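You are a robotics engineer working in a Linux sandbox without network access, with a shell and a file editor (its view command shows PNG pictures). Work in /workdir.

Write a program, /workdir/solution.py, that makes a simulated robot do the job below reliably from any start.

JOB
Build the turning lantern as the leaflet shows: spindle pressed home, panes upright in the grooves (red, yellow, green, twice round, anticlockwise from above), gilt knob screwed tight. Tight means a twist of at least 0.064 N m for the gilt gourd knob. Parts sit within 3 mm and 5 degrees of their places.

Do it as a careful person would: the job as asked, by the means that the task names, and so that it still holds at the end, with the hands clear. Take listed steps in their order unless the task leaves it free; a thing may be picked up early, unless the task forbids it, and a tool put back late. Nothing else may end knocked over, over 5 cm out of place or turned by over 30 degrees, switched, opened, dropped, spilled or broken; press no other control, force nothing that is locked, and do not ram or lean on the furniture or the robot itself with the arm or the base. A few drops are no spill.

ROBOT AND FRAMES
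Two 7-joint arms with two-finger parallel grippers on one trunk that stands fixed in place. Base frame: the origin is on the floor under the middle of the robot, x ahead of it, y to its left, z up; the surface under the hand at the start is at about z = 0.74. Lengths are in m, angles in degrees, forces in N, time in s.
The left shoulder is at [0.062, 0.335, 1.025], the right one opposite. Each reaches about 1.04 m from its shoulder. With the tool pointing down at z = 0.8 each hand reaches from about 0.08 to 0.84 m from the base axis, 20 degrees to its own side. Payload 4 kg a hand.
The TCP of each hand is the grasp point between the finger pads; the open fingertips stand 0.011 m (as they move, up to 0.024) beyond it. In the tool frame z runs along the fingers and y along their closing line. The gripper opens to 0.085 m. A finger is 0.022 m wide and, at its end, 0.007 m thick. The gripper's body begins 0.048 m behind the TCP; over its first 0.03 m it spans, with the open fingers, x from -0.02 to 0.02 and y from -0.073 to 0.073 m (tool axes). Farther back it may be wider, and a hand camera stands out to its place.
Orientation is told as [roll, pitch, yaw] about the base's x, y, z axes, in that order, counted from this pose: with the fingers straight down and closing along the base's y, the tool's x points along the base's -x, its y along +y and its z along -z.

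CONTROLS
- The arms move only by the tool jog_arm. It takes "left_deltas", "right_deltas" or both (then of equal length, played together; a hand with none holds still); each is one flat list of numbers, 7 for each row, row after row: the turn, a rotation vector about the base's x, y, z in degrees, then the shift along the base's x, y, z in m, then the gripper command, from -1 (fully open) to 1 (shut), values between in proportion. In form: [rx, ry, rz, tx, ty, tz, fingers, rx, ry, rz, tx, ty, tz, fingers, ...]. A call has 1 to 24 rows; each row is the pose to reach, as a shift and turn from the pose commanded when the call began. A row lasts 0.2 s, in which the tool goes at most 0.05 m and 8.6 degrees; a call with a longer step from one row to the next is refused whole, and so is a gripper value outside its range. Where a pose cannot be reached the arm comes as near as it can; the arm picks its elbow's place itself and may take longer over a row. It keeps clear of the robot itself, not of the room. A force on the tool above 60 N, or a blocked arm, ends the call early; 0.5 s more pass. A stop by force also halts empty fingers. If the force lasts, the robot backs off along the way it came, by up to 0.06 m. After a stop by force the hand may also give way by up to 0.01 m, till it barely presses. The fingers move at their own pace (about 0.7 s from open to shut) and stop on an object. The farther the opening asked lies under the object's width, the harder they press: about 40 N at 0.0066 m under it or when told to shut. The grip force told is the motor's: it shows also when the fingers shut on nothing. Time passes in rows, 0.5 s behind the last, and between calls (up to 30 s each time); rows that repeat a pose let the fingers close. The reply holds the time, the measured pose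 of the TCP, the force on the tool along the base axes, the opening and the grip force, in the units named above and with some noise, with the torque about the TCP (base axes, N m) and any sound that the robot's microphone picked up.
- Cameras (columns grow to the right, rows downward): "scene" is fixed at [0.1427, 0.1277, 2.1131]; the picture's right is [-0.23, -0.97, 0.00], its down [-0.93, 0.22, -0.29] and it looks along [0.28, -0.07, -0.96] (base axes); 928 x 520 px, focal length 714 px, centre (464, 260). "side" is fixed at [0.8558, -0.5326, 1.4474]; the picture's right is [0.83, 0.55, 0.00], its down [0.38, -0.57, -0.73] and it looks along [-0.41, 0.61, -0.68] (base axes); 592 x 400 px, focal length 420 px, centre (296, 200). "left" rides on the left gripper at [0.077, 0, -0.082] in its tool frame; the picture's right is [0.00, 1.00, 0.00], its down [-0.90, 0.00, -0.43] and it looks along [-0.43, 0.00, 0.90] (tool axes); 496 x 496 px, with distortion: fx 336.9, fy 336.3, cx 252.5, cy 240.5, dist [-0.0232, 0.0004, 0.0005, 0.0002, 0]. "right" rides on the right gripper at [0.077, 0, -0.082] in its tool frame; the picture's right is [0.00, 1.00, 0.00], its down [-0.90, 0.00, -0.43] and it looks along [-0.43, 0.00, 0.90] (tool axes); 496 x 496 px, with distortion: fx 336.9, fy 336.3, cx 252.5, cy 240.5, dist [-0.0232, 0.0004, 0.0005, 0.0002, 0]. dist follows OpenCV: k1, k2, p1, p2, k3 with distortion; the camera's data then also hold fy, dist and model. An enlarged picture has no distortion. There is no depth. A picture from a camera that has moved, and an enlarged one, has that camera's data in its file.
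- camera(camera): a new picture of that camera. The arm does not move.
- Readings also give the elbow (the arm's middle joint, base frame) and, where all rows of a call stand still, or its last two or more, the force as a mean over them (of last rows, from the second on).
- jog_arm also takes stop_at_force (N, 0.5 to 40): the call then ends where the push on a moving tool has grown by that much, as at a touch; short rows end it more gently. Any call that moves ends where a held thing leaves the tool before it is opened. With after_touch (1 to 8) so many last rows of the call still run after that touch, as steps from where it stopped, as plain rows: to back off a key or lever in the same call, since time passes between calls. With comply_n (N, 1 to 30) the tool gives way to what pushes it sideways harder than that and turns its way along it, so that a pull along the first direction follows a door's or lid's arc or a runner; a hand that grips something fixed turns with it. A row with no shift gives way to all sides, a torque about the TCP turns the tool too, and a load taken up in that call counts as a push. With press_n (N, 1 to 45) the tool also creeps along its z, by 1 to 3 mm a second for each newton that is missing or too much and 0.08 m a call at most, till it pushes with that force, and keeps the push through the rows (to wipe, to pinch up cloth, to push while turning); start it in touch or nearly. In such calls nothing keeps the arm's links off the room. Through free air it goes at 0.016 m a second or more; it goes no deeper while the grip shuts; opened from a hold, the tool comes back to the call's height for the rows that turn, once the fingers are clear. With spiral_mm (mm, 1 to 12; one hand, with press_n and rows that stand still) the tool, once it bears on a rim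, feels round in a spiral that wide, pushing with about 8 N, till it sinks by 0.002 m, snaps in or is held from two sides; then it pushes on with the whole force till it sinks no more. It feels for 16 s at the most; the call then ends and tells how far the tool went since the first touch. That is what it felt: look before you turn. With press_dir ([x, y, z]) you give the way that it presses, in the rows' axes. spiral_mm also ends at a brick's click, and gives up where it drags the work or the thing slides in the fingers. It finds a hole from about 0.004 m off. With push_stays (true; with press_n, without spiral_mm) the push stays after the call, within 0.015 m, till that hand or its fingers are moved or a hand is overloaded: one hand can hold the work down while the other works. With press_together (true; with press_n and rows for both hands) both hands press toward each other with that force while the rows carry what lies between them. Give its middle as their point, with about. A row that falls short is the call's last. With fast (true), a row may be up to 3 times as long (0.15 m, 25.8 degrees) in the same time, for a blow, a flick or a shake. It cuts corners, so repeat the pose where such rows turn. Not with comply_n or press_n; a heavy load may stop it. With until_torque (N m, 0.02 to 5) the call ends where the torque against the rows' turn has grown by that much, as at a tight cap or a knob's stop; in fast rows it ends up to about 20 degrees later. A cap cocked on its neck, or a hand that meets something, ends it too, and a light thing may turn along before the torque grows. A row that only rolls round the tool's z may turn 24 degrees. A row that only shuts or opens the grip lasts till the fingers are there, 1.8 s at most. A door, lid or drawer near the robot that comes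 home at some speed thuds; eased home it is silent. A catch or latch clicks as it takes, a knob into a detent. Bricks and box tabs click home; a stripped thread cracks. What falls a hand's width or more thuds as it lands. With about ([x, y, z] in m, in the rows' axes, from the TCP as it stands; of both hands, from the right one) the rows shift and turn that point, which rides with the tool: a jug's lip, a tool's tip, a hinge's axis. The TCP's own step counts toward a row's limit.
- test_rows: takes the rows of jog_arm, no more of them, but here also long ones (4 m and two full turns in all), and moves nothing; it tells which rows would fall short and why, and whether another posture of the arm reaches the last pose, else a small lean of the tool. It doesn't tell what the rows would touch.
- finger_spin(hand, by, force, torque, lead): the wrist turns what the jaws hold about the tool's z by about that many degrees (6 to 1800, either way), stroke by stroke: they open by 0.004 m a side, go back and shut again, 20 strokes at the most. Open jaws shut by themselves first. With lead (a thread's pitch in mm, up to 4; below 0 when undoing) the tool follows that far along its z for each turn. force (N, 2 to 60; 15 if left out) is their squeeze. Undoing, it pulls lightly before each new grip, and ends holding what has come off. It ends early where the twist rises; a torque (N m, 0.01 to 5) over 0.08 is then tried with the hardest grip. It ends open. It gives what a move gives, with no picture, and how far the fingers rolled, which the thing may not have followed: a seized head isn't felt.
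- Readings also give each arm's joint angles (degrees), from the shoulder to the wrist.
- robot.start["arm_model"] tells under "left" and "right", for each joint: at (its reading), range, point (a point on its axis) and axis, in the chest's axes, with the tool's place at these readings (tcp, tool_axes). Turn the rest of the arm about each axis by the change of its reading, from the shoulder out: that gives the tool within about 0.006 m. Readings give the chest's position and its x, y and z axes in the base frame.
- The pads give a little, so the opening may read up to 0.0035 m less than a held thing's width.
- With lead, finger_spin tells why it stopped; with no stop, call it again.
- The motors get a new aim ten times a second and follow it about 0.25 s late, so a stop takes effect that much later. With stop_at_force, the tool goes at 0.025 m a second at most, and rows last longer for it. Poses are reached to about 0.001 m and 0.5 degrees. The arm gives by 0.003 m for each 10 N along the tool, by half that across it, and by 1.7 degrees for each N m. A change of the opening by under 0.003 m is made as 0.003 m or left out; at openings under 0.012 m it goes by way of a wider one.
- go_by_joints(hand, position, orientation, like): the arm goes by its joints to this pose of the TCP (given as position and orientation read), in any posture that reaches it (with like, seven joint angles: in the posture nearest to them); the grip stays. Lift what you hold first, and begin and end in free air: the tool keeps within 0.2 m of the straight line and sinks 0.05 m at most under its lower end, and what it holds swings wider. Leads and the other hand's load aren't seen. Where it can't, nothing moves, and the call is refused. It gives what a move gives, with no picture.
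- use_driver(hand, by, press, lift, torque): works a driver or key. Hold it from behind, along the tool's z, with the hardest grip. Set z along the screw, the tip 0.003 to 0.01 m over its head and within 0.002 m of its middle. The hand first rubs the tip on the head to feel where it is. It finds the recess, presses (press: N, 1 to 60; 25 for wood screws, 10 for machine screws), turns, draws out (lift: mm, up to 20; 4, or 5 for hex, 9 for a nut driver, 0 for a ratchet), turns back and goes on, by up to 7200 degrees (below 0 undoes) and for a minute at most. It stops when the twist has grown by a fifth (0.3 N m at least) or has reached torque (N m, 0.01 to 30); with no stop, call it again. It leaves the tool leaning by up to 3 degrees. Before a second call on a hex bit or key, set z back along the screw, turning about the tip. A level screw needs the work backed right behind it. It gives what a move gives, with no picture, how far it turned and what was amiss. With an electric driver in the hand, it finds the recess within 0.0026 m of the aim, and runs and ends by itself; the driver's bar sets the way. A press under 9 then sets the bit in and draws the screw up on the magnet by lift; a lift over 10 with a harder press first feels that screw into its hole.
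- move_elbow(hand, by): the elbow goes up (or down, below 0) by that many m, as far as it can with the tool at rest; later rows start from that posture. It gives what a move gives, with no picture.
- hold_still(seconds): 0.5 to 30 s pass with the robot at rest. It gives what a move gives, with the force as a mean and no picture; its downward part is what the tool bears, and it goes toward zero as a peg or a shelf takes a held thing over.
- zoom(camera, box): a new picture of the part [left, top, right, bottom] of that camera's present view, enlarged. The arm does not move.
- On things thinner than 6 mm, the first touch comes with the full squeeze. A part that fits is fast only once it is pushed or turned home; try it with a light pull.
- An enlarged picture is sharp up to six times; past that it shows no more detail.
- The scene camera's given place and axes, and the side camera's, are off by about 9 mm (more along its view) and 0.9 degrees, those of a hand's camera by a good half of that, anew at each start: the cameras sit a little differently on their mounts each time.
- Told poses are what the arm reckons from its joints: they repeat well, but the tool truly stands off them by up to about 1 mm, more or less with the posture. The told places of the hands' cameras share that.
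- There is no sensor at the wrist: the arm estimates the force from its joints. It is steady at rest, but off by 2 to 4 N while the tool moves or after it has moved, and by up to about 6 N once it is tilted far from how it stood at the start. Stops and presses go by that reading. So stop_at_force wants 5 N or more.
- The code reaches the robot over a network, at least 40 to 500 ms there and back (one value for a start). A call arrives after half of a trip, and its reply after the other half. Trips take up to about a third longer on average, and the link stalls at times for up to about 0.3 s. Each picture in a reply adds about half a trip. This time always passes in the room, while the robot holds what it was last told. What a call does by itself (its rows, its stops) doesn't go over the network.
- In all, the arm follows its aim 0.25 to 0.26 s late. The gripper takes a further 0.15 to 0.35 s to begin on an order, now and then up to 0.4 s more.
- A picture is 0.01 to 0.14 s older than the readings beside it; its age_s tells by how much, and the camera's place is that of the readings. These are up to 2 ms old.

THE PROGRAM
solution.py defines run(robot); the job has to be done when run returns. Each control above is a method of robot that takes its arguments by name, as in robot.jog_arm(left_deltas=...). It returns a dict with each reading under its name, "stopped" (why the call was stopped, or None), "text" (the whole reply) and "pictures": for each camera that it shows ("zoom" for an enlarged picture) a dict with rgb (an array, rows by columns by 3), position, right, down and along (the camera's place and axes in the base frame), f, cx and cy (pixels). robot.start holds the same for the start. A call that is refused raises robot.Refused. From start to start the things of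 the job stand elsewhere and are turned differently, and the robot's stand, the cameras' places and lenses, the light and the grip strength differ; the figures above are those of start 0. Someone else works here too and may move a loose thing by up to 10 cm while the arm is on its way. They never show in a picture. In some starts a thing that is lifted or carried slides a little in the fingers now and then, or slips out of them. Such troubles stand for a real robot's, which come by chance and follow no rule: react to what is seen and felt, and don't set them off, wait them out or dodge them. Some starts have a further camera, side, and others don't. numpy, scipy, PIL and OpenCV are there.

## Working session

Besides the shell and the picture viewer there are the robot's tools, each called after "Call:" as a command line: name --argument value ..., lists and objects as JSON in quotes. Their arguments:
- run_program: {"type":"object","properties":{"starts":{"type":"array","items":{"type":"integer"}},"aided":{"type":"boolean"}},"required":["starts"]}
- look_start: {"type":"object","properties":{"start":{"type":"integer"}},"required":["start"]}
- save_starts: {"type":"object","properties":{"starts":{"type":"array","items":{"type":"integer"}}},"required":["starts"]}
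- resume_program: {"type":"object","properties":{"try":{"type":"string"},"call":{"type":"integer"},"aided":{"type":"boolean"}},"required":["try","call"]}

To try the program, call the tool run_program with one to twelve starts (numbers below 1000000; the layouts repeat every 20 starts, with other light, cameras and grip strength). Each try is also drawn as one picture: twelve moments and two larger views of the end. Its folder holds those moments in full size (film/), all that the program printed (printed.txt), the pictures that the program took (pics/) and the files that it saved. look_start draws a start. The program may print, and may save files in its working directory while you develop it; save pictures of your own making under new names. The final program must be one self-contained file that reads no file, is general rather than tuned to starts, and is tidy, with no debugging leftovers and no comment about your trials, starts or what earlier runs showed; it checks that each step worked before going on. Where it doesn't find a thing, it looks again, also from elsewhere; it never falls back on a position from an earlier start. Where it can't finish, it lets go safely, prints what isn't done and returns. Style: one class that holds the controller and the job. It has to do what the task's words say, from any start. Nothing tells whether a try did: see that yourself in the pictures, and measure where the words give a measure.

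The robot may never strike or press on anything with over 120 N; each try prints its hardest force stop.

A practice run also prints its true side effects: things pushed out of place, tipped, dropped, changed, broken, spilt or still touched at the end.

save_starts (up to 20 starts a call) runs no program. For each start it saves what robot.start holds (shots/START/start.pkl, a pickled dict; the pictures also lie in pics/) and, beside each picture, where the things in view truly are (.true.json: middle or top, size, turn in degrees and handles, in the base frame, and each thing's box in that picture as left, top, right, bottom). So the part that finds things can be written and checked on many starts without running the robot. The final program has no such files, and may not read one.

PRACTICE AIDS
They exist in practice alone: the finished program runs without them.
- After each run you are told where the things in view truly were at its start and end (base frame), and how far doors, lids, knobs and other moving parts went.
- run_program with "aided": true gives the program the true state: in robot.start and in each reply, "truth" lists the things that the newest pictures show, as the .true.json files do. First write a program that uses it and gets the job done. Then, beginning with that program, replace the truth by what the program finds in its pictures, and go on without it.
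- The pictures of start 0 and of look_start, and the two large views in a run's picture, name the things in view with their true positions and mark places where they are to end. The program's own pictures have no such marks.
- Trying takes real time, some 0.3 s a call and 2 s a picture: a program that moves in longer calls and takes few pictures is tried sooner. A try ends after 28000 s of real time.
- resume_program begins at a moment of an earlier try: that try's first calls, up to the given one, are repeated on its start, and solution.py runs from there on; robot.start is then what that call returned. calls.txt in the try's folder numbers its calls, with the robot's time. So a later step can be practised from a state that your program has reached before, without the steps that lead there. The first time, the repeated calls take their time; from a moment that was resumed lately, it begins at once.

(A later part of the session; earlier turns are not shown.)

```bash
cd /workdir && cut -c1-700 runs/015_start0/printed.txt | tail -n +11
```

```text
 309  635.9   jog l 17  [482.8 8.2 969.3|0.2 -0.1 -93.3] w25.6 F [0.5, -0.5, -1.1] j3 -27 j7 -136 
 310  635.9   fit#114 base [483.5 8.2 740.0|0.0 0.0 116.7] step [0.4, -0.5, -0.0, 0.0, -0.0, -0.1] sup 0.56 n500 t0.5
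 311  635.9   fit#115 roof HELD [0.2 -0.1 -52.9|-0.0 -0.1 150.1] step [0.2, -0.2, 0.5, 0.0, 0.0, 0.1] sup 0.64 n1000 t0.8
 311  635.9   fit#116 roof HELD [0.2 -0.1 -52.8|-0.1 -0.0 150.1] step [0.2, -0.2, 0.5, 0.1, 0.0, 0.1] sup 0.65 n1000 t0.8
 312  639.8   jog l 2  [483.9 8.5 958.8|-0.3 0.0 -93.3] w25.6 F [-0.4, 0.1, 0.4] j3 -26 j7 -135 
 313  642.9   jog l 12 {'stop_at_force': 7} [483.8 7.9 939.6|-0.1 0.0 -93.2] w25.6 F [1.2, 0.1, 1.4] j3 -27 j7 -137 
 314  644.4   jog l 2  [483.8 7.8 938.4|-0.3 0.1 -93.2] w37.3 F [0.9, -0.4, -0.9] j3 -27 j7 -137 
 315  645.5   jog l 2  [483.9 7.7 984.5|-0.3 0.0 -93.2] w37.3 F [0.7, 1.1, -1.1] j3 -27 j7 -135 
 316  645.5   fit#117 roof [484.0 7.6 886.8|-0.3 0.1 56.8] step [-0.3, -0.8, 0.8, -0.3, 0.1, -0.1] sup 0.67 n500 t0.5
 316  645.5 SEATED roof 0
 316  645.5 INSTALL knob
 317  649.5   jog l 12  [459.5 401.1 1099.3|0.1 0.1 -90.1] w84.8 F [0.3, -0.1, -0.2] j3 -21 j7 -84 
 318  654.6   jog r 22  [360.7 -68.2 899.9|-0.1 -0.1 -165.5] w85.1 F [-0.7, -0.8, 0.6] j3 -35 j7 -45 
 319  654.6   fit#118 knob [361.2 -68.4 754.5|-179.9 90.0 0.0] step [1.1, 0.2, 0.0, 0.0, 0.0, -0.1] sup 0.62 n490 t0.4
 319  654.6   fit#119 knob [352.5 -68.7 740.0|0.0 0.0 0.0] step [0.5, 2.3, 0.0, 0.0, 0.0, 0.0] sup 0.27 n500 t0.2
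 319  654.6   fit#120 knob [352.5 -68.7 740.0|0.0 0.0 0.0] step [1.5, 0.3, 0.0, 0.0, 0.0, 0.0] sup 0.27 n500 t0.2
 320  657.7   jog r 5  [370.6 -64.0 914.2|-0.1 0.1 -149.8] w85.1 F [-1.2, -0.8, -1.0] j3 -39 j7 -30 
 321  657.7   fit#121 knob [361.3 -68.6 754.5|-179.9 90.0 0.0] step [-0.1, 0.2, 0.0, 0.0, 0.0, 0.1] sup 0.68 n459 t0.4
 321  657.7   fit#122 knob [361.3 -68.6 754.5|-180.0 90.0 0.0] step [1.2, -3.0, 0.0, 0.0, 0.0, -0.0] sup 0.68 n459 t0.2
 321  657.7   fit#123 knob [329.5 -47.2 754.5|68.8 90.0 0.0] step [5.6, 5.7, 0.0, 0.0, 0.0, -8.8] sup 0.23 n391 t0.2
 321  657.7   fit#124 knob [345.7 -69.5 740.0|0.0 0.0 0.0] step [5.0, -1.5, 0.0, 0.0, 0.0, 0.0] sup 0.21 n458 t0.2
 322  664.3   jog r 22  [454.1 -381.0 1100.3|0.1 0.2 96.9] w85.1 F [-0.7, 0.2, 0.6] j3 -12 j7 -78 
 323  665.6   jog r 3  [460.3 -399.4 1099.8|0.0 -0.1 90.2] w85.1 F [-0.8, -0.2, -0.7] j3 -13 j7 -82 
 324  670.8   jog l 22  [391.8 121.9 1099.5|-8.4 2.8 109.1] w44.8 F [0.8, 0.3, -1.2] j3 -57 j7 23 
 325  676.6   jog l 22  [346.2 -68.9 847.0|-0.4 -15.0 0.4] w44.8 F [0.0, 0.0, -1.6] [27, 49, -59, 102, 65, 64, 66] 
 326  677.9   jog l 3  [344.4 -68.6 804.4|0.1 -15.1 -0.3] w44.8 F [1.6, 0.0, -1.4] [29, 53, -56, 104, 71, 61, 62] 
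 327  677.9   fit#125 knob [361.2 -69.0 754.5|-179.8 90.0 0.0] step [0.1, 0.4, 0.0, 0.0, 0.0, -0.2] sup 0.64 n422 t0.4
 327  677.9   fit#126 knob [361.2 -69.0 754.5|-179.7 90.0 0.0] step [6.0, -0.0, 0.0, 0.0, 0.0, 11.7] sup 0.64 n423 t0.3
 327  677.9   fit#127 knob [351.6 -69.0 740.0|0.0 0.0 0.0] step [0.3, -0.9, 0.0, 0.0, -0.0, -0.0] sup 0.23 n413 t0.1
 328  680.4   jog l 2  [344.7 -68.8 798.5|0.2 -14.6 -0.3] w44.8 F [1.8, -0.1, -0.4] [29, 54, -56, 104, 71, 60, 62] 
 329  682.5   jog l 7 {'stop_at_force': 9} [344.7 -69.0 771.2|0.1 -15.1 -0.3] w44.8 F [0.8, 0.7, 0.4] [31, 56, -53, 105, 75, 58, 58] 
 330  685.4   jog l 2  [343.7 -68.9 771.5|0.1 -15.1 -0.3] w28.1 F [1.2, 1.0, 0.4] [31, 56, -53, 105, 75, 58, 58] 
 331  687.1   jog l 5  [343.8 -68.7 795.5|0.1 -15.1 -0.2] w28.1 F [2.0, 0.3, -1.6] [30, 54, -55, 104, 72, 60, 61] 
 332  692.6   jog l 22  [364.4 242.5 831.0|-0.1 -15.1 89.9] w28.1 F [-0.7, 1.5, -1.2] [-3, 35, -44, 122, 47, 53, 17] 
 333  693.9   jog l 3  [365.3 243.0 786.8|0.0 -15.0 90.1] w28.1 F [0.7, 1.3, -0.4] [1, 40, -39, 124, 54, 47, 10] 
 334  696.4   jog l 9 {'stop_at_force': 7} [365.5 242.1 771.4|0.0 -15.0 90.1] w28.1 F [-0.7, 0.5, -0.8] [3, 42, -37, 124, 56, 45, 7] 
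 335  697.9   jog l 2  [365.6 242.2 771.4|0.0 -15.0 90.1] w39.6 F [-0.7, 0.6, -1.0] [3, 42, -37, 124, 56, 45, 7] 
 336  699.0   jog l 2  [365.5 242.0 816.8|-0.1 -15.0 90.0] w39.6 F [0.5, 1.4, -1.7] [-1, 36, -42, 122, 48, 51, 15] 
 337  701.9   jog l 11  [374.0 254.2 914.1|0.0 0.1 150.2] w85.1 F [0.8, -0.2, -0.9] j3 -43 j7 -1 
 338  701.9   fit#128 knob [362.8 258.8 754.5|90.6 90.0 0.0] step [0.2, -2.3, 0.0, 0.0, 0.0, -0.6] sup 0.69 n393 t0.3
 338  701.9   fit#129 knob [362.8 258.8 754.5|90.6 90.0 0.0] step [0.1, 0.9, 0.0, 0.0, 0.0, -6.6] sup 0.69 n393 t0.2
 338  701.9   fit#130 knob [360.6 250.3 740.0|0.0 0.0 0.0] step [-1.9, 1.3, 0.0, 0.0, 0.0, 0.0] sup 0.26 n469 t0.1
 339  706.1   jog l 12  [362.7 235.3 804.8|0.1 -30.0 89.5] w44.5 F [0.0, 1.8, -0.5] [14, 45, -38, 116, 51, 66, 4] 
 340  706.1   fit#131 knob [362.7 258.9 754.5|89.9 90.0 0.0] step [-0.1, 0.0, 0.0, 0.0, 0.0, 0.7] sup 0.67 n447 t0.3
 340  706.1   fit#132 knob [363.1 256.7 754.5|-80.7 90.0 0.0] step [5.4, -1.0, 0.0, 0.0, 0.0, -15.3] sup 0.18 n358 t0.1
 340  706.1   fit#133 knob [362.4 256.5 740.0|0.0 0.0 0.0] step [2.1, -5.8, 0.0, -0.0, -0.0, -0.0] sup 0.17 n412 t0.1
 340  706.1   fit#134 knob [367.4 237.0 740.0|0.0 0.0 0.0] step [-0.4, 4.7, 0.0, 0.0, 0.0, 0.0] sup 0.19 n469 t0.1
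 341  708.5   jog l 2  [362.0 236.1 797.8|0.1 -30.0 90.0] w44.5 F [1.3, 1.1, 0.1] [14, 46, -37, 116, 52, 65, 3] 
 342  710.6   jog l 7 {'stop_at_force': 9} [363.6 235.0 770.0|0.1 -30.0 90.1] w44.5 F [-0.1, 1.0, -0.6] [16, 49, -35, 116, 55, 62, 0] 
 343  712.6   jog l 2  [363.7 235.1 770.2|0.0 -30.0 90.1] w27.5 F [0.0, 0.9, -0.6] [15, 49, -35, 116, 55, 62, 0] 
 344  714.3   jog l 5  [363.3 235.2 794.1|0.0 -30.0 90.1] w27.5 F [0.4, 0.8, -2.2] [14, 46, -36, 116, 52, 64, 3] 
 345  718.1   jog l 15  [472.1 263.1 778.9|-0.5 60.1 60.0] w27.5 F [-0.7, -4.1, 1.9] [-47, 91, -72, 76, 26, 82, 106] 
 346  720.6   jog l 9 {'stop_at_force': 7} [472.4 262.4 763.5|-0.1 59.7 59.7] w27.5 F [-0.9, -3.3, 2.6] [-46, 92, -71, 75, 27, 82, 107] 
 347  722.1   jog l 2  [472.4 262.4 763.5|0.8 59.8 60.5] w39.6 F [-1.0, -3.4, 2.3] [-46, 92, -71, 75, 26, 82, 107] 
 348  723.2   jog l 2  [473.0 262.0 808.2|0.1 59.8 59.9] w39.6 F [-0.5, -3.2, 1.0] [-46, 88, -73, 77, 24, 83, 104] 
 349  725.9   jog l 10  [464.7 250.7 812.8|0.2 0.1 59.8] w44.5 F [1.2, -0.5, -2.0] j3 -58 j7 61 
 350  725.9   fit#135 knob [458.2 240.2 754.5|-47.1 90.0 0.0] step [2.5, -1.4, 0.0, 0.0, 0.0, -12.9] sup 0.26 n483 t0.3
 350  725.9   fit#136 knob [464.1 248.3 740.0|0.0 0.0 -120.0] step [1.9, 0.1, 0.0, 0.0, 0.0, 0.0] sup 0.62 n464 t0.1
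 350  725.9   fit#137 knob [464.1 248.3 740.0|0.0 0.0 0.0] step [-1.4, -2.2, 0.0, 0.0, 0.0, 0.0] sup 0.63 n464 t0.1
 351  728.2   jog l 2  [464.4 248.3 807.1|-0.3 0.0 60.3] w44.5 F [2.0, 0.7, -0.8] j3 -57 j7 59 
 352  730.9   jog l 10 {'stop_at_force': 9} [463.9 248.5 766.6|0.3 0.2 59.9] w44.5 F [0.3, 0.6, 0.1] j3 -53 j7 56 
 353  732.9   jog l 2  [463.9 248.8 766.7|0.3 0.2 59.9] w27.5 F [0.2, 0.3, 0.0] j3 -53 j7 56 
 354  734.6   jog l 5  [464.0 248.6 790.7|0.3 0.2 59.9] w27.5 F [1.3, -0.9, -1.7] j3 -55 j7 58 
 355  738.5   jog l 16  [483.2 8.0 981.9|-0.2 -0.3 86.7] w27.5 F [1.3, -0.2, -1.0] j3 -54 j7 31 
 356  738.5   fit#138 base [483.3 8.4 740.0|0.0 0.0 116.7] step [0.2, 0.1, -0.0, -0.0, 0.0, -0.0] sup 0.63 n500 t0.5
 357  738.5   fit#139 knob HELD [-0.8 -0.2 -25.8|-0.7 0.2 -60.0] step [-0.6, -0.1, 0.8, -0.2, 0.7, 0.0] sup 0.65 n800 t0.4
 357  738.5   fit#140 knob HELD [-0.9 -0.2 -25.8|-0.8 0.1 -60.0] step [-0.7, -0.2, 0.9, -0.3, 0.8, 0.0] sup 0.65 n800 t0.4
 357  738.5   fit#141 roof [483.8 7.8 886.5|-0.0 -0.1 56.8] step [0.1, 0.0, 0.5, 0.2, -0.2, -0.0] sup 0.56 n755 t0.6
 358  742.3   jog l 2  [483.6 7.8 972.1|0.3 -0.4 86.7] w27.5 F [1.1, -0.3, -0.3] j3 -54 j7 30 
 359  746.1   jog l 18 {'stop_at_force': 6} [484.2 8.3 963.0|0.2 -0.4 86.7] w27.5 F [0.7, -0.2, 0.0] j3 -54 j7 30 STOP  row 16 (left hand): the force on the tool changed
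 360  809.7   fin l 0 {'by': 1800, 'force': 15, 'torque': 0.1, 'lead': 1.0} [484.2 7.9 963.4|0.1 0.6 -53.1] w41.6 F [1.6, -0.6, -1.2] j3 -57 j7 168 
 360  809.7      {'fingers rolled': 860.0, 'strokes': 6}
time_s: 809.7
left_position: [0.4842, 0.0079, 0.9634]
left_orientation: [0.1, 0.6, -53.1]
 561, 0.2881, 1.3211]
right_position: [0.46, -0.3994, 1.0998]
right_orientation: [0.0, -0.1, 90.2]
right_wrist_force: [-0.5, -1.0, -0.5]
right_mean force: [-0.53, -1.0, -0.56]
right_ft_torque: [0.18, -0.07, 0.09]
right_opening: 0.0851
right_gripper_force: 0.1
right_joint angles: [-20.1, 13.4, -13.2, 81.6, 2.9, 85.4, -82.7]
right_elbow: [0.1482, -0.3681, 1.4339]
chest position: [0.0001, 0.0001, 1.0247]
chest axes: [[1.0, 0.0, 0.0], [0.0, 1.0, 0.0], [0.0, 0.0, 1.0]]
fingers rolled: 860.0
strokes: 6
 361  870.5   fin l 0 {'by': 1800, 'force': 15, 'torque': 0.1, 'lead': 1.0} [484.0 8.5 964.8|0.3 -0.1 -53.4] w41.6 F [0.9, 0.9, -0.9] j3 -55 j7 170 
 361  870.5      {'fingers rolled': 720.0, 'strokes': 5}
time_s: 870.5
left_position: [0.484, 0.0085, 0.9648]
left_orientation: [0.3, -0.1, -53.4]
 [0.3481, 0.2871, 1.329]
right_position: [0.46, -0.3994, 1.0998]
right_orientation: [0.0, -0.1, 90.2]
right_wrist_force: [-0.9, 0.0, 0.2]
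right_mean force: [-0.91, 0.05, 0.21]
right_ft_torque: [0.06, -0.27, 0.05]
right_opening: 0.0851
right_gripper_force: 0.0
right_joint angles: [-20.1, 13.4, -13.1, 81.6, 2.9, 85.4, -82.7]
right_elbow: [0.1482, -0.3681, 1.4339]
chest position: [0.0001, 0.0001, 1.0247]
chest axes: [[1.0, 0.0, 0.0], [0.0, 1.0, 0.0], [0.0, 0.0, 1.0]]
fingers rolled: 720.0
strokes: 5
 362  930.3   fin l 0 {'by': 1800, 'force': 15, 'torque': 0.1, 'lead': 1.0} [483.1 8.0 970.4|-0.3 -0.1 126.7] w17.6 F [1.4, 0.5, -0.6] j3 -11 j7 10 STOP hut on nothing
 362  930.3      {'fingers rolled': 540.0, 'strokes': 4}
time_s: 930.3
left_position: [0.4831, 0.008, 0.9704]
left_orientation: [-0.3, -0.1, 126.7] on: [0.46, -0.3994, 1.0998]
right_orientation: [0.0, -0.1, 90.2]
right_wrist_force: [-0.7, -0.5, 0.0]
right_mean force: [-0.57, -0.36, 0.02]
right_ft_torque: [0.13, -0.23, 0.13]
right_opening: 0.0851
right_gripper_force: 0.0
right_joint angles: [-20.1, 13.4, -13.1, 81.6, 2.9, 85.4, -82.7]
right_elbow: [0.1482, -0.3681, 1.4339]
chest position: [0.0001, 0.0001, 1.0247]
chest axes: [[1.0, 0.0, 0.0], [0.0, 1.0, 0.0], [0.0, 0.0, 1.0]]
fingers rolled: 540.0
strokes: 4
stopped: the grip shut on nothing
 363  931.8   jog l 2  [483.1 8.0 970.3|-0.3 -0.1 126.7] w40.0 F [1.2, 0.6, -1.1] j3 -11 j7 10 
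 364  932.9   jog l 2  [483.0 8.9 1016.7|-0.3 -0.0 126.7] w40.0 F [0.5, 0.8, -0.4] j3 -11 j7 11 
 365  932.9   fit#142 knob [483.5 8.0 931.0|-0.4 0.2 66.7] step [-0.2, -0.4, 1.0, -0.4, 0.2, 0.0] sup 0.59 n500 t0.5
 365  932.9 SEATED knob 0
                                                                                                                                                                                                                                                                                                                                                                                                                                                                                                                                                                                                                                                                                                                            
```

```bash
cd /workdir && ls && cat mk.sh res.sh && wc -l src/* && cat src/d_class.py
```

```text
cal1.py
cal2.py
dev.py
lay.py
ld.py
lib0.py
m0_cam.npy
m0_tcp.npy
m0_tcpp.npy
m0_tcpr.npy
m0r_cam.npy
m0r_tcp.npy
mk.sh
ml.npy
mont.py
mr.npy
pics
post_fit.pkl
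post_fit2.pkl
res.sh
runs
shots
solution.py
src
start0
sv.py
t.py
t1.py
t2.py
t3.py
t4.py
t5.py
t6.py
v
vt.py
x_p.py
x_res.py
#!/bin/sh
# mk.sh [extra.py] : dev build;  mk.sh final : clean build
cd /workdir
if [ "$1" = final ]; then cat src/[a-d]_*.py > solution.py; else cat src/[a-d]_*.py src/z_dev.py $1 > solution.py; fi
python3 -c "import ast;ast.parse(open('solution.py').read())" && wc -l solution.py
#!/bin/sh
# res.sh RUN CALL 'python body using b' : dev build that resumes from a saved state
cd /workdir
python3 - "$1" "$2" "${3:-b.build_rest()}" <<'P'
import sys,base64,zlib,glob
run,call,body=sys.argv[1:4]
d=glob.glob(f'runs/{run}*')[0]
blob=base64.b85encode(zlib.compress(open(f'{d}/state{int(call):04d}.pkl','rb').read())).decode()
open('x_res.py','w').write(f'''
def DEV_MAIN(b):
    import base64,zlib
    robot=b.robot; b.__dict__.update(pickle.loads(zlib.decompress(base64.b85decode({blob!r})))); b.robot=robot
'''+''.join('    '+l+'\n' for l in body.split('\n')))
P
./mk.sh x_res.py
  438 src/a_geometry.py
  171 src/b_colour.py
  126 src/c_arm.py
  711 src/d_class.py
   58 src/z_dev.py
 1504 total


# ---------------------------------------------------------------- the controller and the job

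STEPS = ("tea light", "spindle", "wheel", "post", "pane", "roof", "knob")
COLOURS = ("red", "yellow", "green")
LOOSE = ("leaflet", "base", "roof", "post rack", "pane rack", "wheel") + ("tea light",) * 3 + ("knob",)
# How high over its seat a part is held for a look, and how high it may first touch (mm).
HOVER = {"tea light": (32, 7), "spindle": (30, 14), "wheel": (62, 14), "post": (35, 21),
         "pane": (134, 112), "roof": (30, 15), "knob": (25, 11)}
SUPPORT = 0.4


class LanternBuilder:
    """Moves the arms, keeps track of the things on the table and builds the lantern."""

    def __init__(self, robot):
        self.robot = robot
        self.arms = [Record(name=name, side=side, shoulder=np.array([0.062, 0.335 * side, 1.025]),
                            mount=CAMERA, parent=None, grip=-1.0, held=None, tint=None,
                            park=pose((0.46, 0.40 * side, 1.10), (0, 0, -90 * side)))
                     for name, side in (("left", 1), ("right", -1))]
        self.things = [Record(kind=kind, parent=None, local=None, seat=None, wrong=[]) for kind in LOOSE]
        self.base, self.roof, self.knob = (self.all(kind)[0] for kind in ("base", "roof", "knob"))
        for kind, rack, slots in (("spindle", "post rack", [SPINDLE_SLOT]), ("post", "post rack", POST_SLOTS),
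                                  ("pane", "pane rack", PANE_SLOTS)):
            self.things += [Record(kind=kind, parent=self.all(rack)[0], local=slot, seat=None, wrong=[])
                            for slot in slots]
        self.table = self.site = None
        self.read(robot.start)

    def all(self, kind):
        return [thing for thing in self.things if thing.kind == kind]

    def standing(self, *but):
        """The things whose places are known and that no hand holds, but for some."""
        left_out = {id(thing) for thing in but} | {id(arm.held) for arm in self.arms}
        return [thing for thing in self.things if id(thing) not in left_out and thing.local is not None
                and (thing.parent is None or thing.parent.local is not None)]

    # ------------------------------------------------------------ moving

    def read(self, reply):
        for arm in self.arms:
            if arm.name + "_position" in reply:
                arm.local = pose(reply[arm.name + "_position"], reply[arm.name + "_orientation"])
                arm.opening = reply[arm.name + "_opening"]
                arm.joints = reply[arm.name + "_joint angles"]
                arm.force = np.array(reply[arm.name + "_wrist_force"])

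    def call(self, control, **arguments):
        try:
            reply = getattr(self.robot, control)(**arguments)
        except self.robot.Refused as refusal:
            raise RuntimeError(f"{control} was refused: {refusal}") from None
        self.read(reply)
        return reply

    def follow(self, arm, frames, **options):
        """Leads the hand through poses; tells whether it was stopped on the way."""
        for first in range(0, len(frames), 22):
            rows = [[*turn_of(frame @ inv(arm.local)), *(frame[:3, 3] - arm.local[:3, 3]), arm.grip]
                    for frame in frames[first:first + 22]]
            reply = self.call("jog_arm", **{arm.name + "_deltas": np.ravel(rows).tolist()}, **options)
            if arm.held is not None and not self.grips(arm, arm.held):
                self.lose(arm)
            if reply["stopped"]:
                return True
        return False

    def move(self, arm, *targets, step=0.04, turn=7.5, **options):
        """Goes straight from pose to pose; tells whether the hand was stopped."""
        corners = np.array([coordinates(frame) for frame in (arm.local, *targets)])
        corners[:, 5] = np.unwrap(corners[:, 5], period=360)
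        rows = in_steps(corners, step, turn)
        return self.follow(arm, frames_of(np.vstack([rows, rows[-1]])), **options)

    def set_opening(self, arm, opening):
        arm.grip = float(np.clip(1 - 2 * opening / 0.085, -1, 1))
        self.call("jog_arm", **{arm.name + "_deltas": [0, 0, 0, 0, 0, 0, arm.grip] * 2})

    @staticmethod
    def grips(arm, part):
        return -0.0025 < arm.opening - part.width < 0.0025

    @staticmethod
    def lose(arm):
        part, arm.held = arm.held, None
        part.parent, part.local, part.lost_at = None, None, where(part)
        raise RuntimeError(f"the {part.kind} slipped out of the fingers")

    def clearance(self, frames, opening, held=None, but=()):
        """For each pose, the least gap between the hand, with what it holds, and the things about."""
        spheres = hand_spheres(opening)
        above_table = (placed(frames, spheres[:, :3])[..., 2] - spheres[:, 3] - TABLE)[:, spheres[:, 3] > 0.01]
        if held is not None:
            points = apply(held.local, part_points(held.kind))
            spheres = np.vstack([spheres, np.column_stack([points, np.zeros(len(points))])])
        points = placed(frames, spheres[:, :3])
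        near = [thing for thing in self.standing(*but) if thing.kind == "leaflet"
                or np.linalg.norm(frames[:, :2, 3] - where(thing)[:2, 3], axis=1).min() < 0.35]
        return np.minimum(gaps(points, spheres[:, 3], near), above_table.min(1))

    def rate(self, arm, frames, opening, but=()):
        """How good each pose is for an arm: about 1 at best, far below 0 if it cannot be had."""
        frames = np.array(frames)
        stretch, bend, roll = posture(arm, frames)
        gap = self.clearance(frames, opening, but=but)
        wrist = frames[:, :3, 3] + WRIST * frames[:, :3, 2]
        score = (np.minimum(gap, 0.016) / 0.016 - 0.4 * ramp(stretch, 0.64, REACH) - 0.5 * ramp(bend, 30, 12)
                 - 3 * ramp(wrist[:, 0], 0.27, 0.17) - 3 * ramp(-arm.side * wrist[:, 1], 0.2, 0.35)
                 - np.maximum(np.abs(roll) - 125, 0) ** 2 / 45 ** 2 - np.abs(roll + arm.side * arm.joints[6]) / 900)
        return score - 10 * (gap < 0.001) - 10 * ((stretch > REACH + 0.004) | (stretch < 0.27)
                                                  | (bend > 113) | (bend < 12))

    def travel(self, arm, target, opening=None):
        """Goes through free air: up, across and down, as low as clears everything."""
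        for other in self.arms:
            if other is not arm and apart(other.local, other.park) > 0.02 and target is not arm.park:
                self.travel(other, other.park, None if other.held else 0.085)
        start, goal = coordinates(arm.local), coordinates(target)
        bearings = [np.degrees(np.arctan2(*(row[:2] - arm.shoulder[:2])[::-1])) for row in (start, goal)]
        turn = posture(arm, target[None])[2][0] + arm.side * arm.joints[6] + bearings[1] - bearings[0]
        goal[5] += 360 * round((start[5] + turn - goal[5]) / 360)
        spans = {arm.opening, opening or arm.opening}
        options = []
        for height in [0, *np.arange(max(start[2], goal[2]), 1.21, 0.015)]:
            over = [np.where(np.arange(6) == 2, max(height, row[2]), row) for row in (start, goal)]
            path = within_reach(arm, frames_of(in_steps(over, 0.012, 10)))
            gap = min(self.clearance(path, span, arm.held).min() for span in spans)
            options.append((min(gap, 0.018), -height, over))
            if gap >= 0.018:
                break
        over = max(options, key=lambda option: option[:2])[2]
        rows = [in_steps(leg, 0.045) for leg in ((start, over[0]), over, (over[1], goal))
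                if np.abs(leg[1] - leg[0]).max() > 1e-4] or [goal[None]]
        rows = np.vstack([np.vstack([leg, leg[-1]]) for leg in rows] + [goal])
        if opening is not None:
            arm.grip = 1 - 2 * opening / 0.085
        frames = within_reach(arm, frames_of(rows))
        if self.follow(arm, frames):
            raise RuntimeError(f"the {arm.name} arm was stopped on its way")
        miss = inv(frames[-1]) @ arm.local
        if np.linalg.norm(miss[:3, 3]) > 0.01 or np.linalg.norm(turn_of(miss)) > 4:
            raise RuntimeError(f"the {arm.name} arm fell short")

    # ------------------------------------------------------------ looking

    def look(self, arm, points=None, margin=0.0):
        """An enlarged picture of some points, or of all that the hand's camera sees."""
        frame = arm.local @ arm.mount
        low, size = np.zeros(2), 496
        if points is not None:
            points = np.reshape(points, (-1, 3))
            pixels = project(Record(frame=frame, f=337, centre=np.array([252.5, 240.5])), points)
            pad = 337 * margin / np.linalg.norm(points.mean(0) - frame[:3, 3]) + 6
            first, last = np.clip(pixels.min(0) - pad, 0, 496), np.clip(pixels.max(0) + pad, 0, 496)
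            size = int(np.clip((last - first).max(), 84, 496))
            low = np.clip((first + last - size) / 2, 0, 496 - size)
        box_px = [int(low[0]), int(low[1]), int(low[0]) + size, int(low[1]) + size]
        picture = self.call("zoom", camera=arm.name, box=box_px)["pictures"]["zoom"]
        view = Record(rgb=picture["rgb"], frame=frame, f=picture["f"], hand=arm.local, cache={},
                      centre=np.array([picture["cx"], picture["cy"]]), covers=[(fingers(arm.opening), arm.local)])
        view.tint = table_tint(view, arm.tint)
        if arm.tint is None:
            arm.tint = view.tint
        return view

    def look_at(self, arm, *things, margin=0.01):
        return self.look(arm, np.vstack([apply(where(thing), np.vstack(BULKS[thing.kind].corners))
                                         for thing in things]), margin)

    def overview(self):
        """A picture from the scene camera."""
        picture = self.call("camera", camera="scene")["pictures"]["scene"]
        frame = pose(picture["position"])
        frame[:3, :3] = Rotation.from_matrix(np.transpose([picture[k] for k in ("right", "down", "along")])).as_matrix()
        view = Record(rgb=picture["rgb"], frame=frame, f=picture["f"], cache={}, covers=[],
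                      centre=np.array([picture["cx"], picture["cy"]]))
        view.tint = table_tint(view)
        return view

    def inside(self, thing):
        return [part for part in self.things if part.parent is thing]

    def measure(self, views, thing, spread, guess=None, axes=None, whole=False):
        """Fits a thing's model to views, alone or whole, with all that stands in it."""
        guess = where(thing) if guess is None else guess
        shape = joined([(SHAPES[thing.kind], np.eye(4))]
                       + [(SHAPES[part.kind], part.local) for part in self.inside(thing) if whole])
        about = self.standing(thing) + [arm.held for arm in self.arms if arm.held and arm.held is not thing]
        others = [(SHAPES[other.kind], where(other)) for other in about
                  if apart(where(other), guess) < 0.2 and other.kind != "leaflet"
                  and not (whole and other.parent is thing)]
        return fit(views, shape, guess, spread, axes, others)

    @staticmethod
    def put(thing, frame):
        """Notes where a thing is."""
        thing.local = frame if thing.parent is None else inv(where(thing.parent)) @ frame

    def survey(self, exact=()):
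        """Finds the things on the table roughly, with both arms out of the way."""
        for arm in self.arms:
            self.travel(arm, arm.park, None if arm.held else 0.085)
        scene = self.overview()
        if any(thing is self.base for thing in exact):
            score, seen = spot(scene, "base", where(self.base)[:2, 3], 0.17, count=1)[0]
            if score > 0.5 and apart(seen, where(self.base)) < 0.04:
                scene.frame[:2, 3] += where(self.base)[:2, 3] - seen[:2, 3]
        self.table = table_outline(scene)
        wanted = [thing for thing in self.things if thing.kind in LOOSE and thing.parent is None
                  and not any(thing is known for known in exact)]
        views = [scene] + [self.look(arm) for arm in self.arms]
        sightings = [(score, frame, kind) for kind in {thing.kind for thing in wanted} for view in views
                     for score, frame in spot(view, kind, step=0.003 if kind in GRASPS else 0.005, count=5)]
        self.assign(wanted, sightings, 0.66)
        for arm, x, y in [(arm, x, y) for x, y in ((0.33, 0.2), (0.56, 0.2), (0.5, 0.52)) for arm in self.arms]:
            missing = [thing for thing in wanted if thing.local is None]
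            if missing:
                self.travel(arm, pose((x, y * arm.side, 1.1), (0, 0, -50 * arm.side)), 0.085)
                view = self.look(arm)
                sightings += [(score, frame, kind) for kind in {thing.kind for thing in missing}
                              for score, frame in spot(view, kind, count=5)]
                self.assign(wanted, sightings, 0.66)
        self.assign(wanted, sightings, 0.45)

    def assign(self, wanted, sightings, least):
        """Gives things the best sightings that do not lie in other things."""
        for thing in wanted:
            thing.local = None
        for score, frame, kind in sorted(sightings, key=lambda item: -item[0]):
            thing = next((thing for thing in wanted if thing.kind == kind and thing.local is None), None)
            if thing is None or score < least or any(apart(frame, place) < 0.02 for place in thing.wrong):
                continue
            points = apply(frame, TEMPLATES[kind].regions[0][1] * (0.6 * MM, 0.6 * MM, 0) + (0, 0, 0.01))
            points = np.vstack([points, points.mean(0)])
            if gaps(points[None], 0, self.standing())[0] > 0:
                thing.local = frame

    def find_base(self, view, spread):
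< truncated lines 306-498 >
...                        for hand in (inv(part.local), next_hand))
        target = places[scores.argmax()] @ inv(part.local)
        self.travel(arm, raised(target, 0.016))
        self.move(arm, raised(target, -0.0003), step=0.002, stop_at_force=7)
        if where(part)[2, 3] - places[0, 2, 3] > 0.004:
            self.move(arm, raised(target, 0.03))
            raise RuntimeError(f"the {part.kind} met something on its way down")
        self.release(arm, None, 0.045)
        part.local = places[scores.argmax()]

    def best_grip(self, part, hands):
        """The score of the best of some hand poses on a part, and the arm for it."""
        frames = [where(part) @ hand for hand in hands]
        return max(((self.rate(arm, frames, grasp_for(part).opening, but=[part]).max()
                     + 2 * arm.side * where(part)[1, 3], arm) for arm in self.arms), key=lambda option: option[0])

    def visit(self, part):
        """Has a close look at a loose part from above."""
        hands = [inv(where(part)) @ pose(where(part)[:3, 3], (0, 0, yaw)) @ shift(-0.01, 0, 0.16) for yaw in ALL_ROUND]
        arm = min(self.arms, key=lambda arm: np.linalg.norm(where(part)[:3, 3] - arm.shoulder))
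        frames = within_reach(arm, where(part) @ np.array(hands))
        self.travel(arm, frames[self.rate(arm, frames, 0.085).argmax()], 0.085)
        if not self.locate(arm, part):
            part.wrong.append(where(part))
            raise RuntimeError(f"the {part.kind} is not where it was seen")

    def put_aside(self, part):
        """Moves a loose part to a free place; a lying knob is stood up if the hand can get at it for that."""
        self.visit(part)
        plan = grasp_for(part)
        hands, resting, next_hand = all_hands(plan), np.eye(4), GRASPS[part.kind].hands[0]
        if plan is GRASPS["lying knob"]:
            if self.best_grip(part, [TIPPING_GRIP])[0] > 0.5:
                hands = [TIPPING_GRIP]
            else:
                resting, next_hand = KNOB_LYING, TIPPING_GRIP
        arm = self.best_grip(part, hands)[1]
        self.take(arm, part, hands)
        self.lift(arm)
        self.put_down(arm, resting, next_hand)

    def drag(self, whole, handles, offset):
        """Slides a thing over the table by the best of some handles: itself or parts that stand in it."""
        inside = [whole] + self.inside(whole)
        options = []
        for arm, handle in [(arm, handle) for arm in self.arms for handle in handles]:
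            plan = GRASPS[handle.kind]
            frames = where(handle) @ np.array(all_hands(plan))
            scores = (self.rate(arm, frames, plan.opening, but=[handle])
                      + self.rate(arm, offset @ frames, plan.opening, but=inside))
            options.append((scores.max(), arm, handle, all_hands(plan)[scores.argmax()]))
        _, arm, handle, hand = max(options, key=lambda option: option[0])
        parent = handle.parent
        self.take(arm, handle, [hand])
        start = arm.local
        self.move(arm, offset @ start, step=0.005, stop_at_force=15)
        if parent is not None:
            parent.local, parent.exact = shift(*(arm.local - start)[:2, 3]) @ parent.local, False
        self.release(arm, parent, 0.045)
        handle.local = level(handle.local) if parent is not None else grounded(handle.local)

    def overreach(self, points):
        """How much too far these places of the base are for an arm to work at all its seats."""
        return np.max([np.linalg.norm((points - arm.shoulder)[..., :2], axis=-1) - limit
                       for arm, limit in zip(self.arms, (0.605, 0.585))], axis=0)

    def make_room(self):
        """Slides the base to where both arms reach all of it, and first clears its way."""
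        self.site = where(self.base)
        start = self.site[:3, 3] + 0.01 * UP
        if self.overreach(start) < 0.008:
            return
        sites = ground((0.48, 0), (0.1, 0.2), 0.008, 0.01).reshape(-1, 3)
        sites = sites[self.overreach(sites) < 0]
        paths = start + (sites - start)[:, None] * np.linspace(0.2, 1, 5)[:, None]
        about = [thing for thing in self.standing(self.base) if thing.parent is None]
        small = [thing for thing in about if thing.kind in ("tea light", "wheel", "knob")]
        large = [thing for thing in about if thing.kind not in ("tea light", "wheel", "knob")]
        in_the_way = np.array([gaps(paths, 0.102, [thing]) < 0.012 for thing in small]).reshape(-1, len(sites))
        cost = (np.linalg.norm(sites - start, axis=1) + 0.04 * in_the_way.sum(0) + ~self.on_table(sites, 0.11)
                - 3 * np.minimum(gaps(paths, 0.102, large), 0.02) - np.minimum(gaps(paths[:, -1:], 0.102, large), 0.05))
        best = cost.argmin()
        self.site = pose((*sites[best, :2], TABLE))
        for thing, blocks in zip(small, in_the_way[:, best]):
            if blocks:
                self.put_aside(thing)
        tall = [part for part in self.things if part.seat is not None and part.kind != "tea light"]
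        top = max(tall, key=lambda part: STEPS.index(part.kind), default=self.base)
        self.drag(self.base, [part for part in tall if part.kind == top.kind] or [self.base],
                  shift(*(self.site - where(self.base))[:2, 3]))

    def draw_nearer(self, arm, rack):
        """Draws a rack a little nearer if its farthest part is at the end of the arm's reach."""
        parts = self.inside(rack)
        way = max(((arm.shoulder - where(part)[:3, 3])[:2] for part in parts), key=np.linalg.norm)
        if np.linalg.norm(way) > 0.695:
            self.drag(rack, parts, shift(*unit(way) * (np.linalg.norm(way) - 0.682)))
            self.locate_rack(arm, rack)

    def free_seats(self, part):
        """The numbers of the seats that a part may go to."""
        taken = [other.seat for other in self.all(part.kind)]
        return [k for k in range(len(SEATS[part.kind])) if k not in taken
                and (part.kind != "pane" or getattr(part, "colour", None) in (None, COLOURS[k % 3]))]

    def best_seat(self, arm, part, hand):
        """The score, number and turn of the seat that suits a hand best; hand is in the part's frame."""
        options = [(k, turn) for k in self.free_seats(part) for turn in GRASPS[part.kind].turns]
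        if not options:
            raise RuntimeError(f"no seat is left for the {part.kind}")
        frames = [where(self.base) @ SEATS[part.kind][k] @ spin(turn) @ hand for k, turn in options]
        scores = self.rate(arm, frames, GRASPS[part.kind].width + 0.012, but=[part] + [self.roof] * (part is self.knob))
        return scores.max(), *options[scores.argmax()]

    def choose(self, part):
        """The score, the arm and the hand poses that suit both a part's place and its seat."""
        plan, choices = GRASPS[part.kind], []
        for arm in self.arms:
            for hand in plan.hands:
                hands = [spin(turn) @ hand for turn in plan.turns]
                score = self.rate(arm, [where(part) @ h for h in hands], plan.opening, but=[part]).max()
                choices.append((score + self.best_seat(arm, part, hand)[0] + 2 * arm.side * where(part)[1, 3],
                                arm, hands))
        return max(choices, key=lambda choice: choice[0])

    def fetch(self, part):
        """Takes a part from its place; gives the arm that holds it."""
        _, arm, hands = self.choose(part)
        if part.parent is not None and not getattr(part.parent, "exact", False):
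            self.locate_rack(arm, part.parent)
            self.draw_nearer(arm, part.parent)
        self.take(arm, part, hands)
        self.lift(arm)
        return arm

    def sight(self, arm, part, seat):
        """Measures the held part and what it goes into; gives the pose that the part is to take."""
        wide = self.locate_base(arm)
        target = where(self.base) @ seat
        if part.kind == "pane":
            posts = sorted(self.all("post"), key=lambda post: apart(where(post), target))[:2]
            tops = [apply(where(post), [(0, 0, 0.125), (0, 0, 0.145)]) for post in posts]
            close = self.look(arm, np.vstack(tops + [apply(where(part), block((-0.032, 0.032), (0,), (0,)))]), 0.014)
            for post in posts:
                seen = self.measure([close, wide], post, (0.3, 0.3, 0, 1.5, 1.5, 1.5), axes=where(post) @ shift(0, 0, 0.01))
                if seen.support > SUPPORT - 0.1:
                    self.put(post, seen.pose)
            wide = self.look_at(arm, part, margin=0.006)
        elif part.kind == "post":
            close = self.look(arm, [where(part)[:3, 3], apply(target, (0, 0, 0.02))], 0.022)
        else:
            close = self.look_at(arm, part, margin=0.012)
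        self.inspect(arm, part, [wide, close] if part.kind in ("post", "pane") else [close, wide])
        if part is self.knob:
            seen = self.measure([wide, close], self.roof, (2, 2, 1, 0.5, 0.5, 1))
            if seen.support > SUPPORT - 0.1:
                self.put(self.roof, seen.pose)
                target = pose(apply(seen.pose, (0, 0, 0.044)), (0, 0, yaw_of(target)))
        return target

    def lower(self, arm, part, target, heights, step, force):
        """Lowers the held part over its seat, with the hand's turn as it is; tells whether it was stopped."""
        foot = where(part)[:3, 3]
        return self.move(arm, *[shift(*(target[:3, 3] + height * UP - foot)) @ arm.local for height in heights],
                         step=step, stop_at_force=force)

    def insert(self, arm, part):
        """Brings the held part to a free seat and sets it in."""
        hover, entry = (value * MM for value in HOVER[part.kind])
        _, number, turn = self.best_seat(arm, part, inv(part.local))
        seat = SEATS[part.kind][number] @ spin(turn)
        for attempt in range(4):
            for _ in range(3):
                stand = raised(where(self.base) @ seat @ inv(part.local), hover)
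                self.travel(arm, stand) if attempt == 0 else self.move(arm, stand)
                target = self.sight(arm, part, seat)
                offset = inv(raised(target, hover)) @ where(part)
                if np.linalg.norm(offset[:3, 3]) < 0.01 and np.linalg.norm(turn_of(offset)) < 4:
                    break
            if part.kind == "pane":
                done = self.slide_pane(arm, part, target, attempt)
            else:
                self.move(arm, raised(target @ inv(part.local), entry + 0.005), step=0.015)
                done = {"spindle": self.press_spindle, "knob": self.screw_knob}.get(part.kind, self.set_down)(
                    arm, part, target, entry)
            if done:
                part.seat = number
                self.release(arm, self.base, 0.045)
                return
            self.move(arm, raised(arm.local, target[2, 3] + hover - where(part)[2, 3]), step=0.015)
        raise RuntimeError(f"the {part.kind} does not go in")

    def set_down(self, arm, part, target, entry):
        self.lower(arm, part, target, (entry + 0.002, -0.0003), 0.002, 7)
        return where(part)[2, 3] - target[2, 3] < 0.002

    def press_spindle(self, arm, part, target, entry):
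        self.lower(arm, part, target, (entry + 0.002, 0.002), 0.002, 7)
        if where(part)[2, 3] - target[2, 3] > entry - 0.003:
            return False
        for _ in range(3):
            reply = self.call("jog_arm", **{arm.name + "_deltas": [0, 0, 0, 0, 0, 0, arm.grip] * 12}, press_n=45)
            if "snap" in reply.get("heard", ""):
                break
        return True

    def slide_pane(self, arm, part, target, attempt):
        """Sets a pane between the tops of its two posts and slides it down."""
        posts = sorted(self.all("post"), key=lambda post: apart(where(post), target))[:2]
        tops = [apply(inv(target) @ where(post), (0, 0, 0.13)) for post in posts]
        middle = (tops[0] + tops[1]) / 2
        line = (tops[0] - tops[1]) * np.sign(tops[0][0] - tops[1][0])
        mouth = target @ pose((middle[0], middle[1], 0), (0, 0, np.degrees(np.arctan2(line[1], line[0]))))
        self.move(arm, raised(mouth @ inv(part.local), 0.118), step=0.015)
        if self.lower(arm, part, mouth, (0.115, 0.104), 0.0012, 6):
            return False
        self.move(arm, *[raised(target @ inv(part.local), height) for height in (0.05, 0.0005)], step=0.006,
                  stop_at_force=10)
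        return where(part)[2, 3] - target[2, 3] < 0.006

    def screw_knob(self, arm, part, target, entry):
        self.lower(arm, part, target, (entry + 0.002, 0), 0.001, 6)
        for _ in range(3):
            reply = self.call("finger_spin", hand=arm.name, by=1800, force=15, torque=0.1, lead=1.0)
            print(reply["text"][:90], reply["text"][-500:])
        return True

    def seated(self, arm, part):
        """Tells by a look whether a part sits in its seat."""
        seat = where(self.base) @ SEATS[part.kind][part.seat]
        turns = part.kind in ("post", "pane", "roof")
        guess = seat @ spin(yaw_of(inv(seat) @ where(part)))
        found = self.measure([self.look_at(arm, part)], part, (1.5, 1.5, 4, 2, 2, 2 * turns), guess)
        offset = inv(guess) @ found.pose
        self.put(part, guess if found.support < SUPPORT else guess @ twist(found.step * (1, 1, 0, 1, 1, 1)))
        return found.support > SUPPORT - 0.1 and np.linalg.norm(offset[:3, 3]) < (0.006 if part.kind == 'pane' else 0.003) and lean_of(offset) < 4.5

    def install(self, part):
        if part.kind != "tea light" or self.choose(part)[0] < -3:
            self.make_room()
        if part.kind == "post" and self.knob.local is not None and apart(where(self.knob), self.site) < 0.21:
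            self.put_aside(self.knob)
        if part is self.knob:
            self.visit(part)
            for _ in range(3):
                if grasp_for(part) is GRASPS["lying knob"]:
                    self.put_aside(part)
        arm = self.fetch(part)
        self.insert(arm, part)
        if not self.seated(arm, part):
            print("not seated", part.kind)

    # ------------------------------------------------------------ the job

    def prepare(self):
        """Parks the arms, finds the things and calibrates the hands' cameras."""
        for arm in self.arms:
            self.call("go_by_joints", hand=arm.name, position=arm.park[:3, 3].tolist(),
                      orientation=[0, 0, -90 * arm.side], like=[-10, 15, 0, 85, 0, 80, -80])
        self.survey()
        for arm in self.arms:
            if not any(self.calibrate(arm) for _ in range(3)):
                raise RuntimeError(f"the {arm.name} camera could not be calibrated")
        self.survey(exact=[self.base])

    def build(self):
        self.prepare()
        self.build_rest()

    def build_rest(self):
        for kind in STEPS:
            for part in self.all(kind):
                if part.seat is None:
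                    self.install(part)


def run(robot):
    LanternBuilder(robot).build()
```

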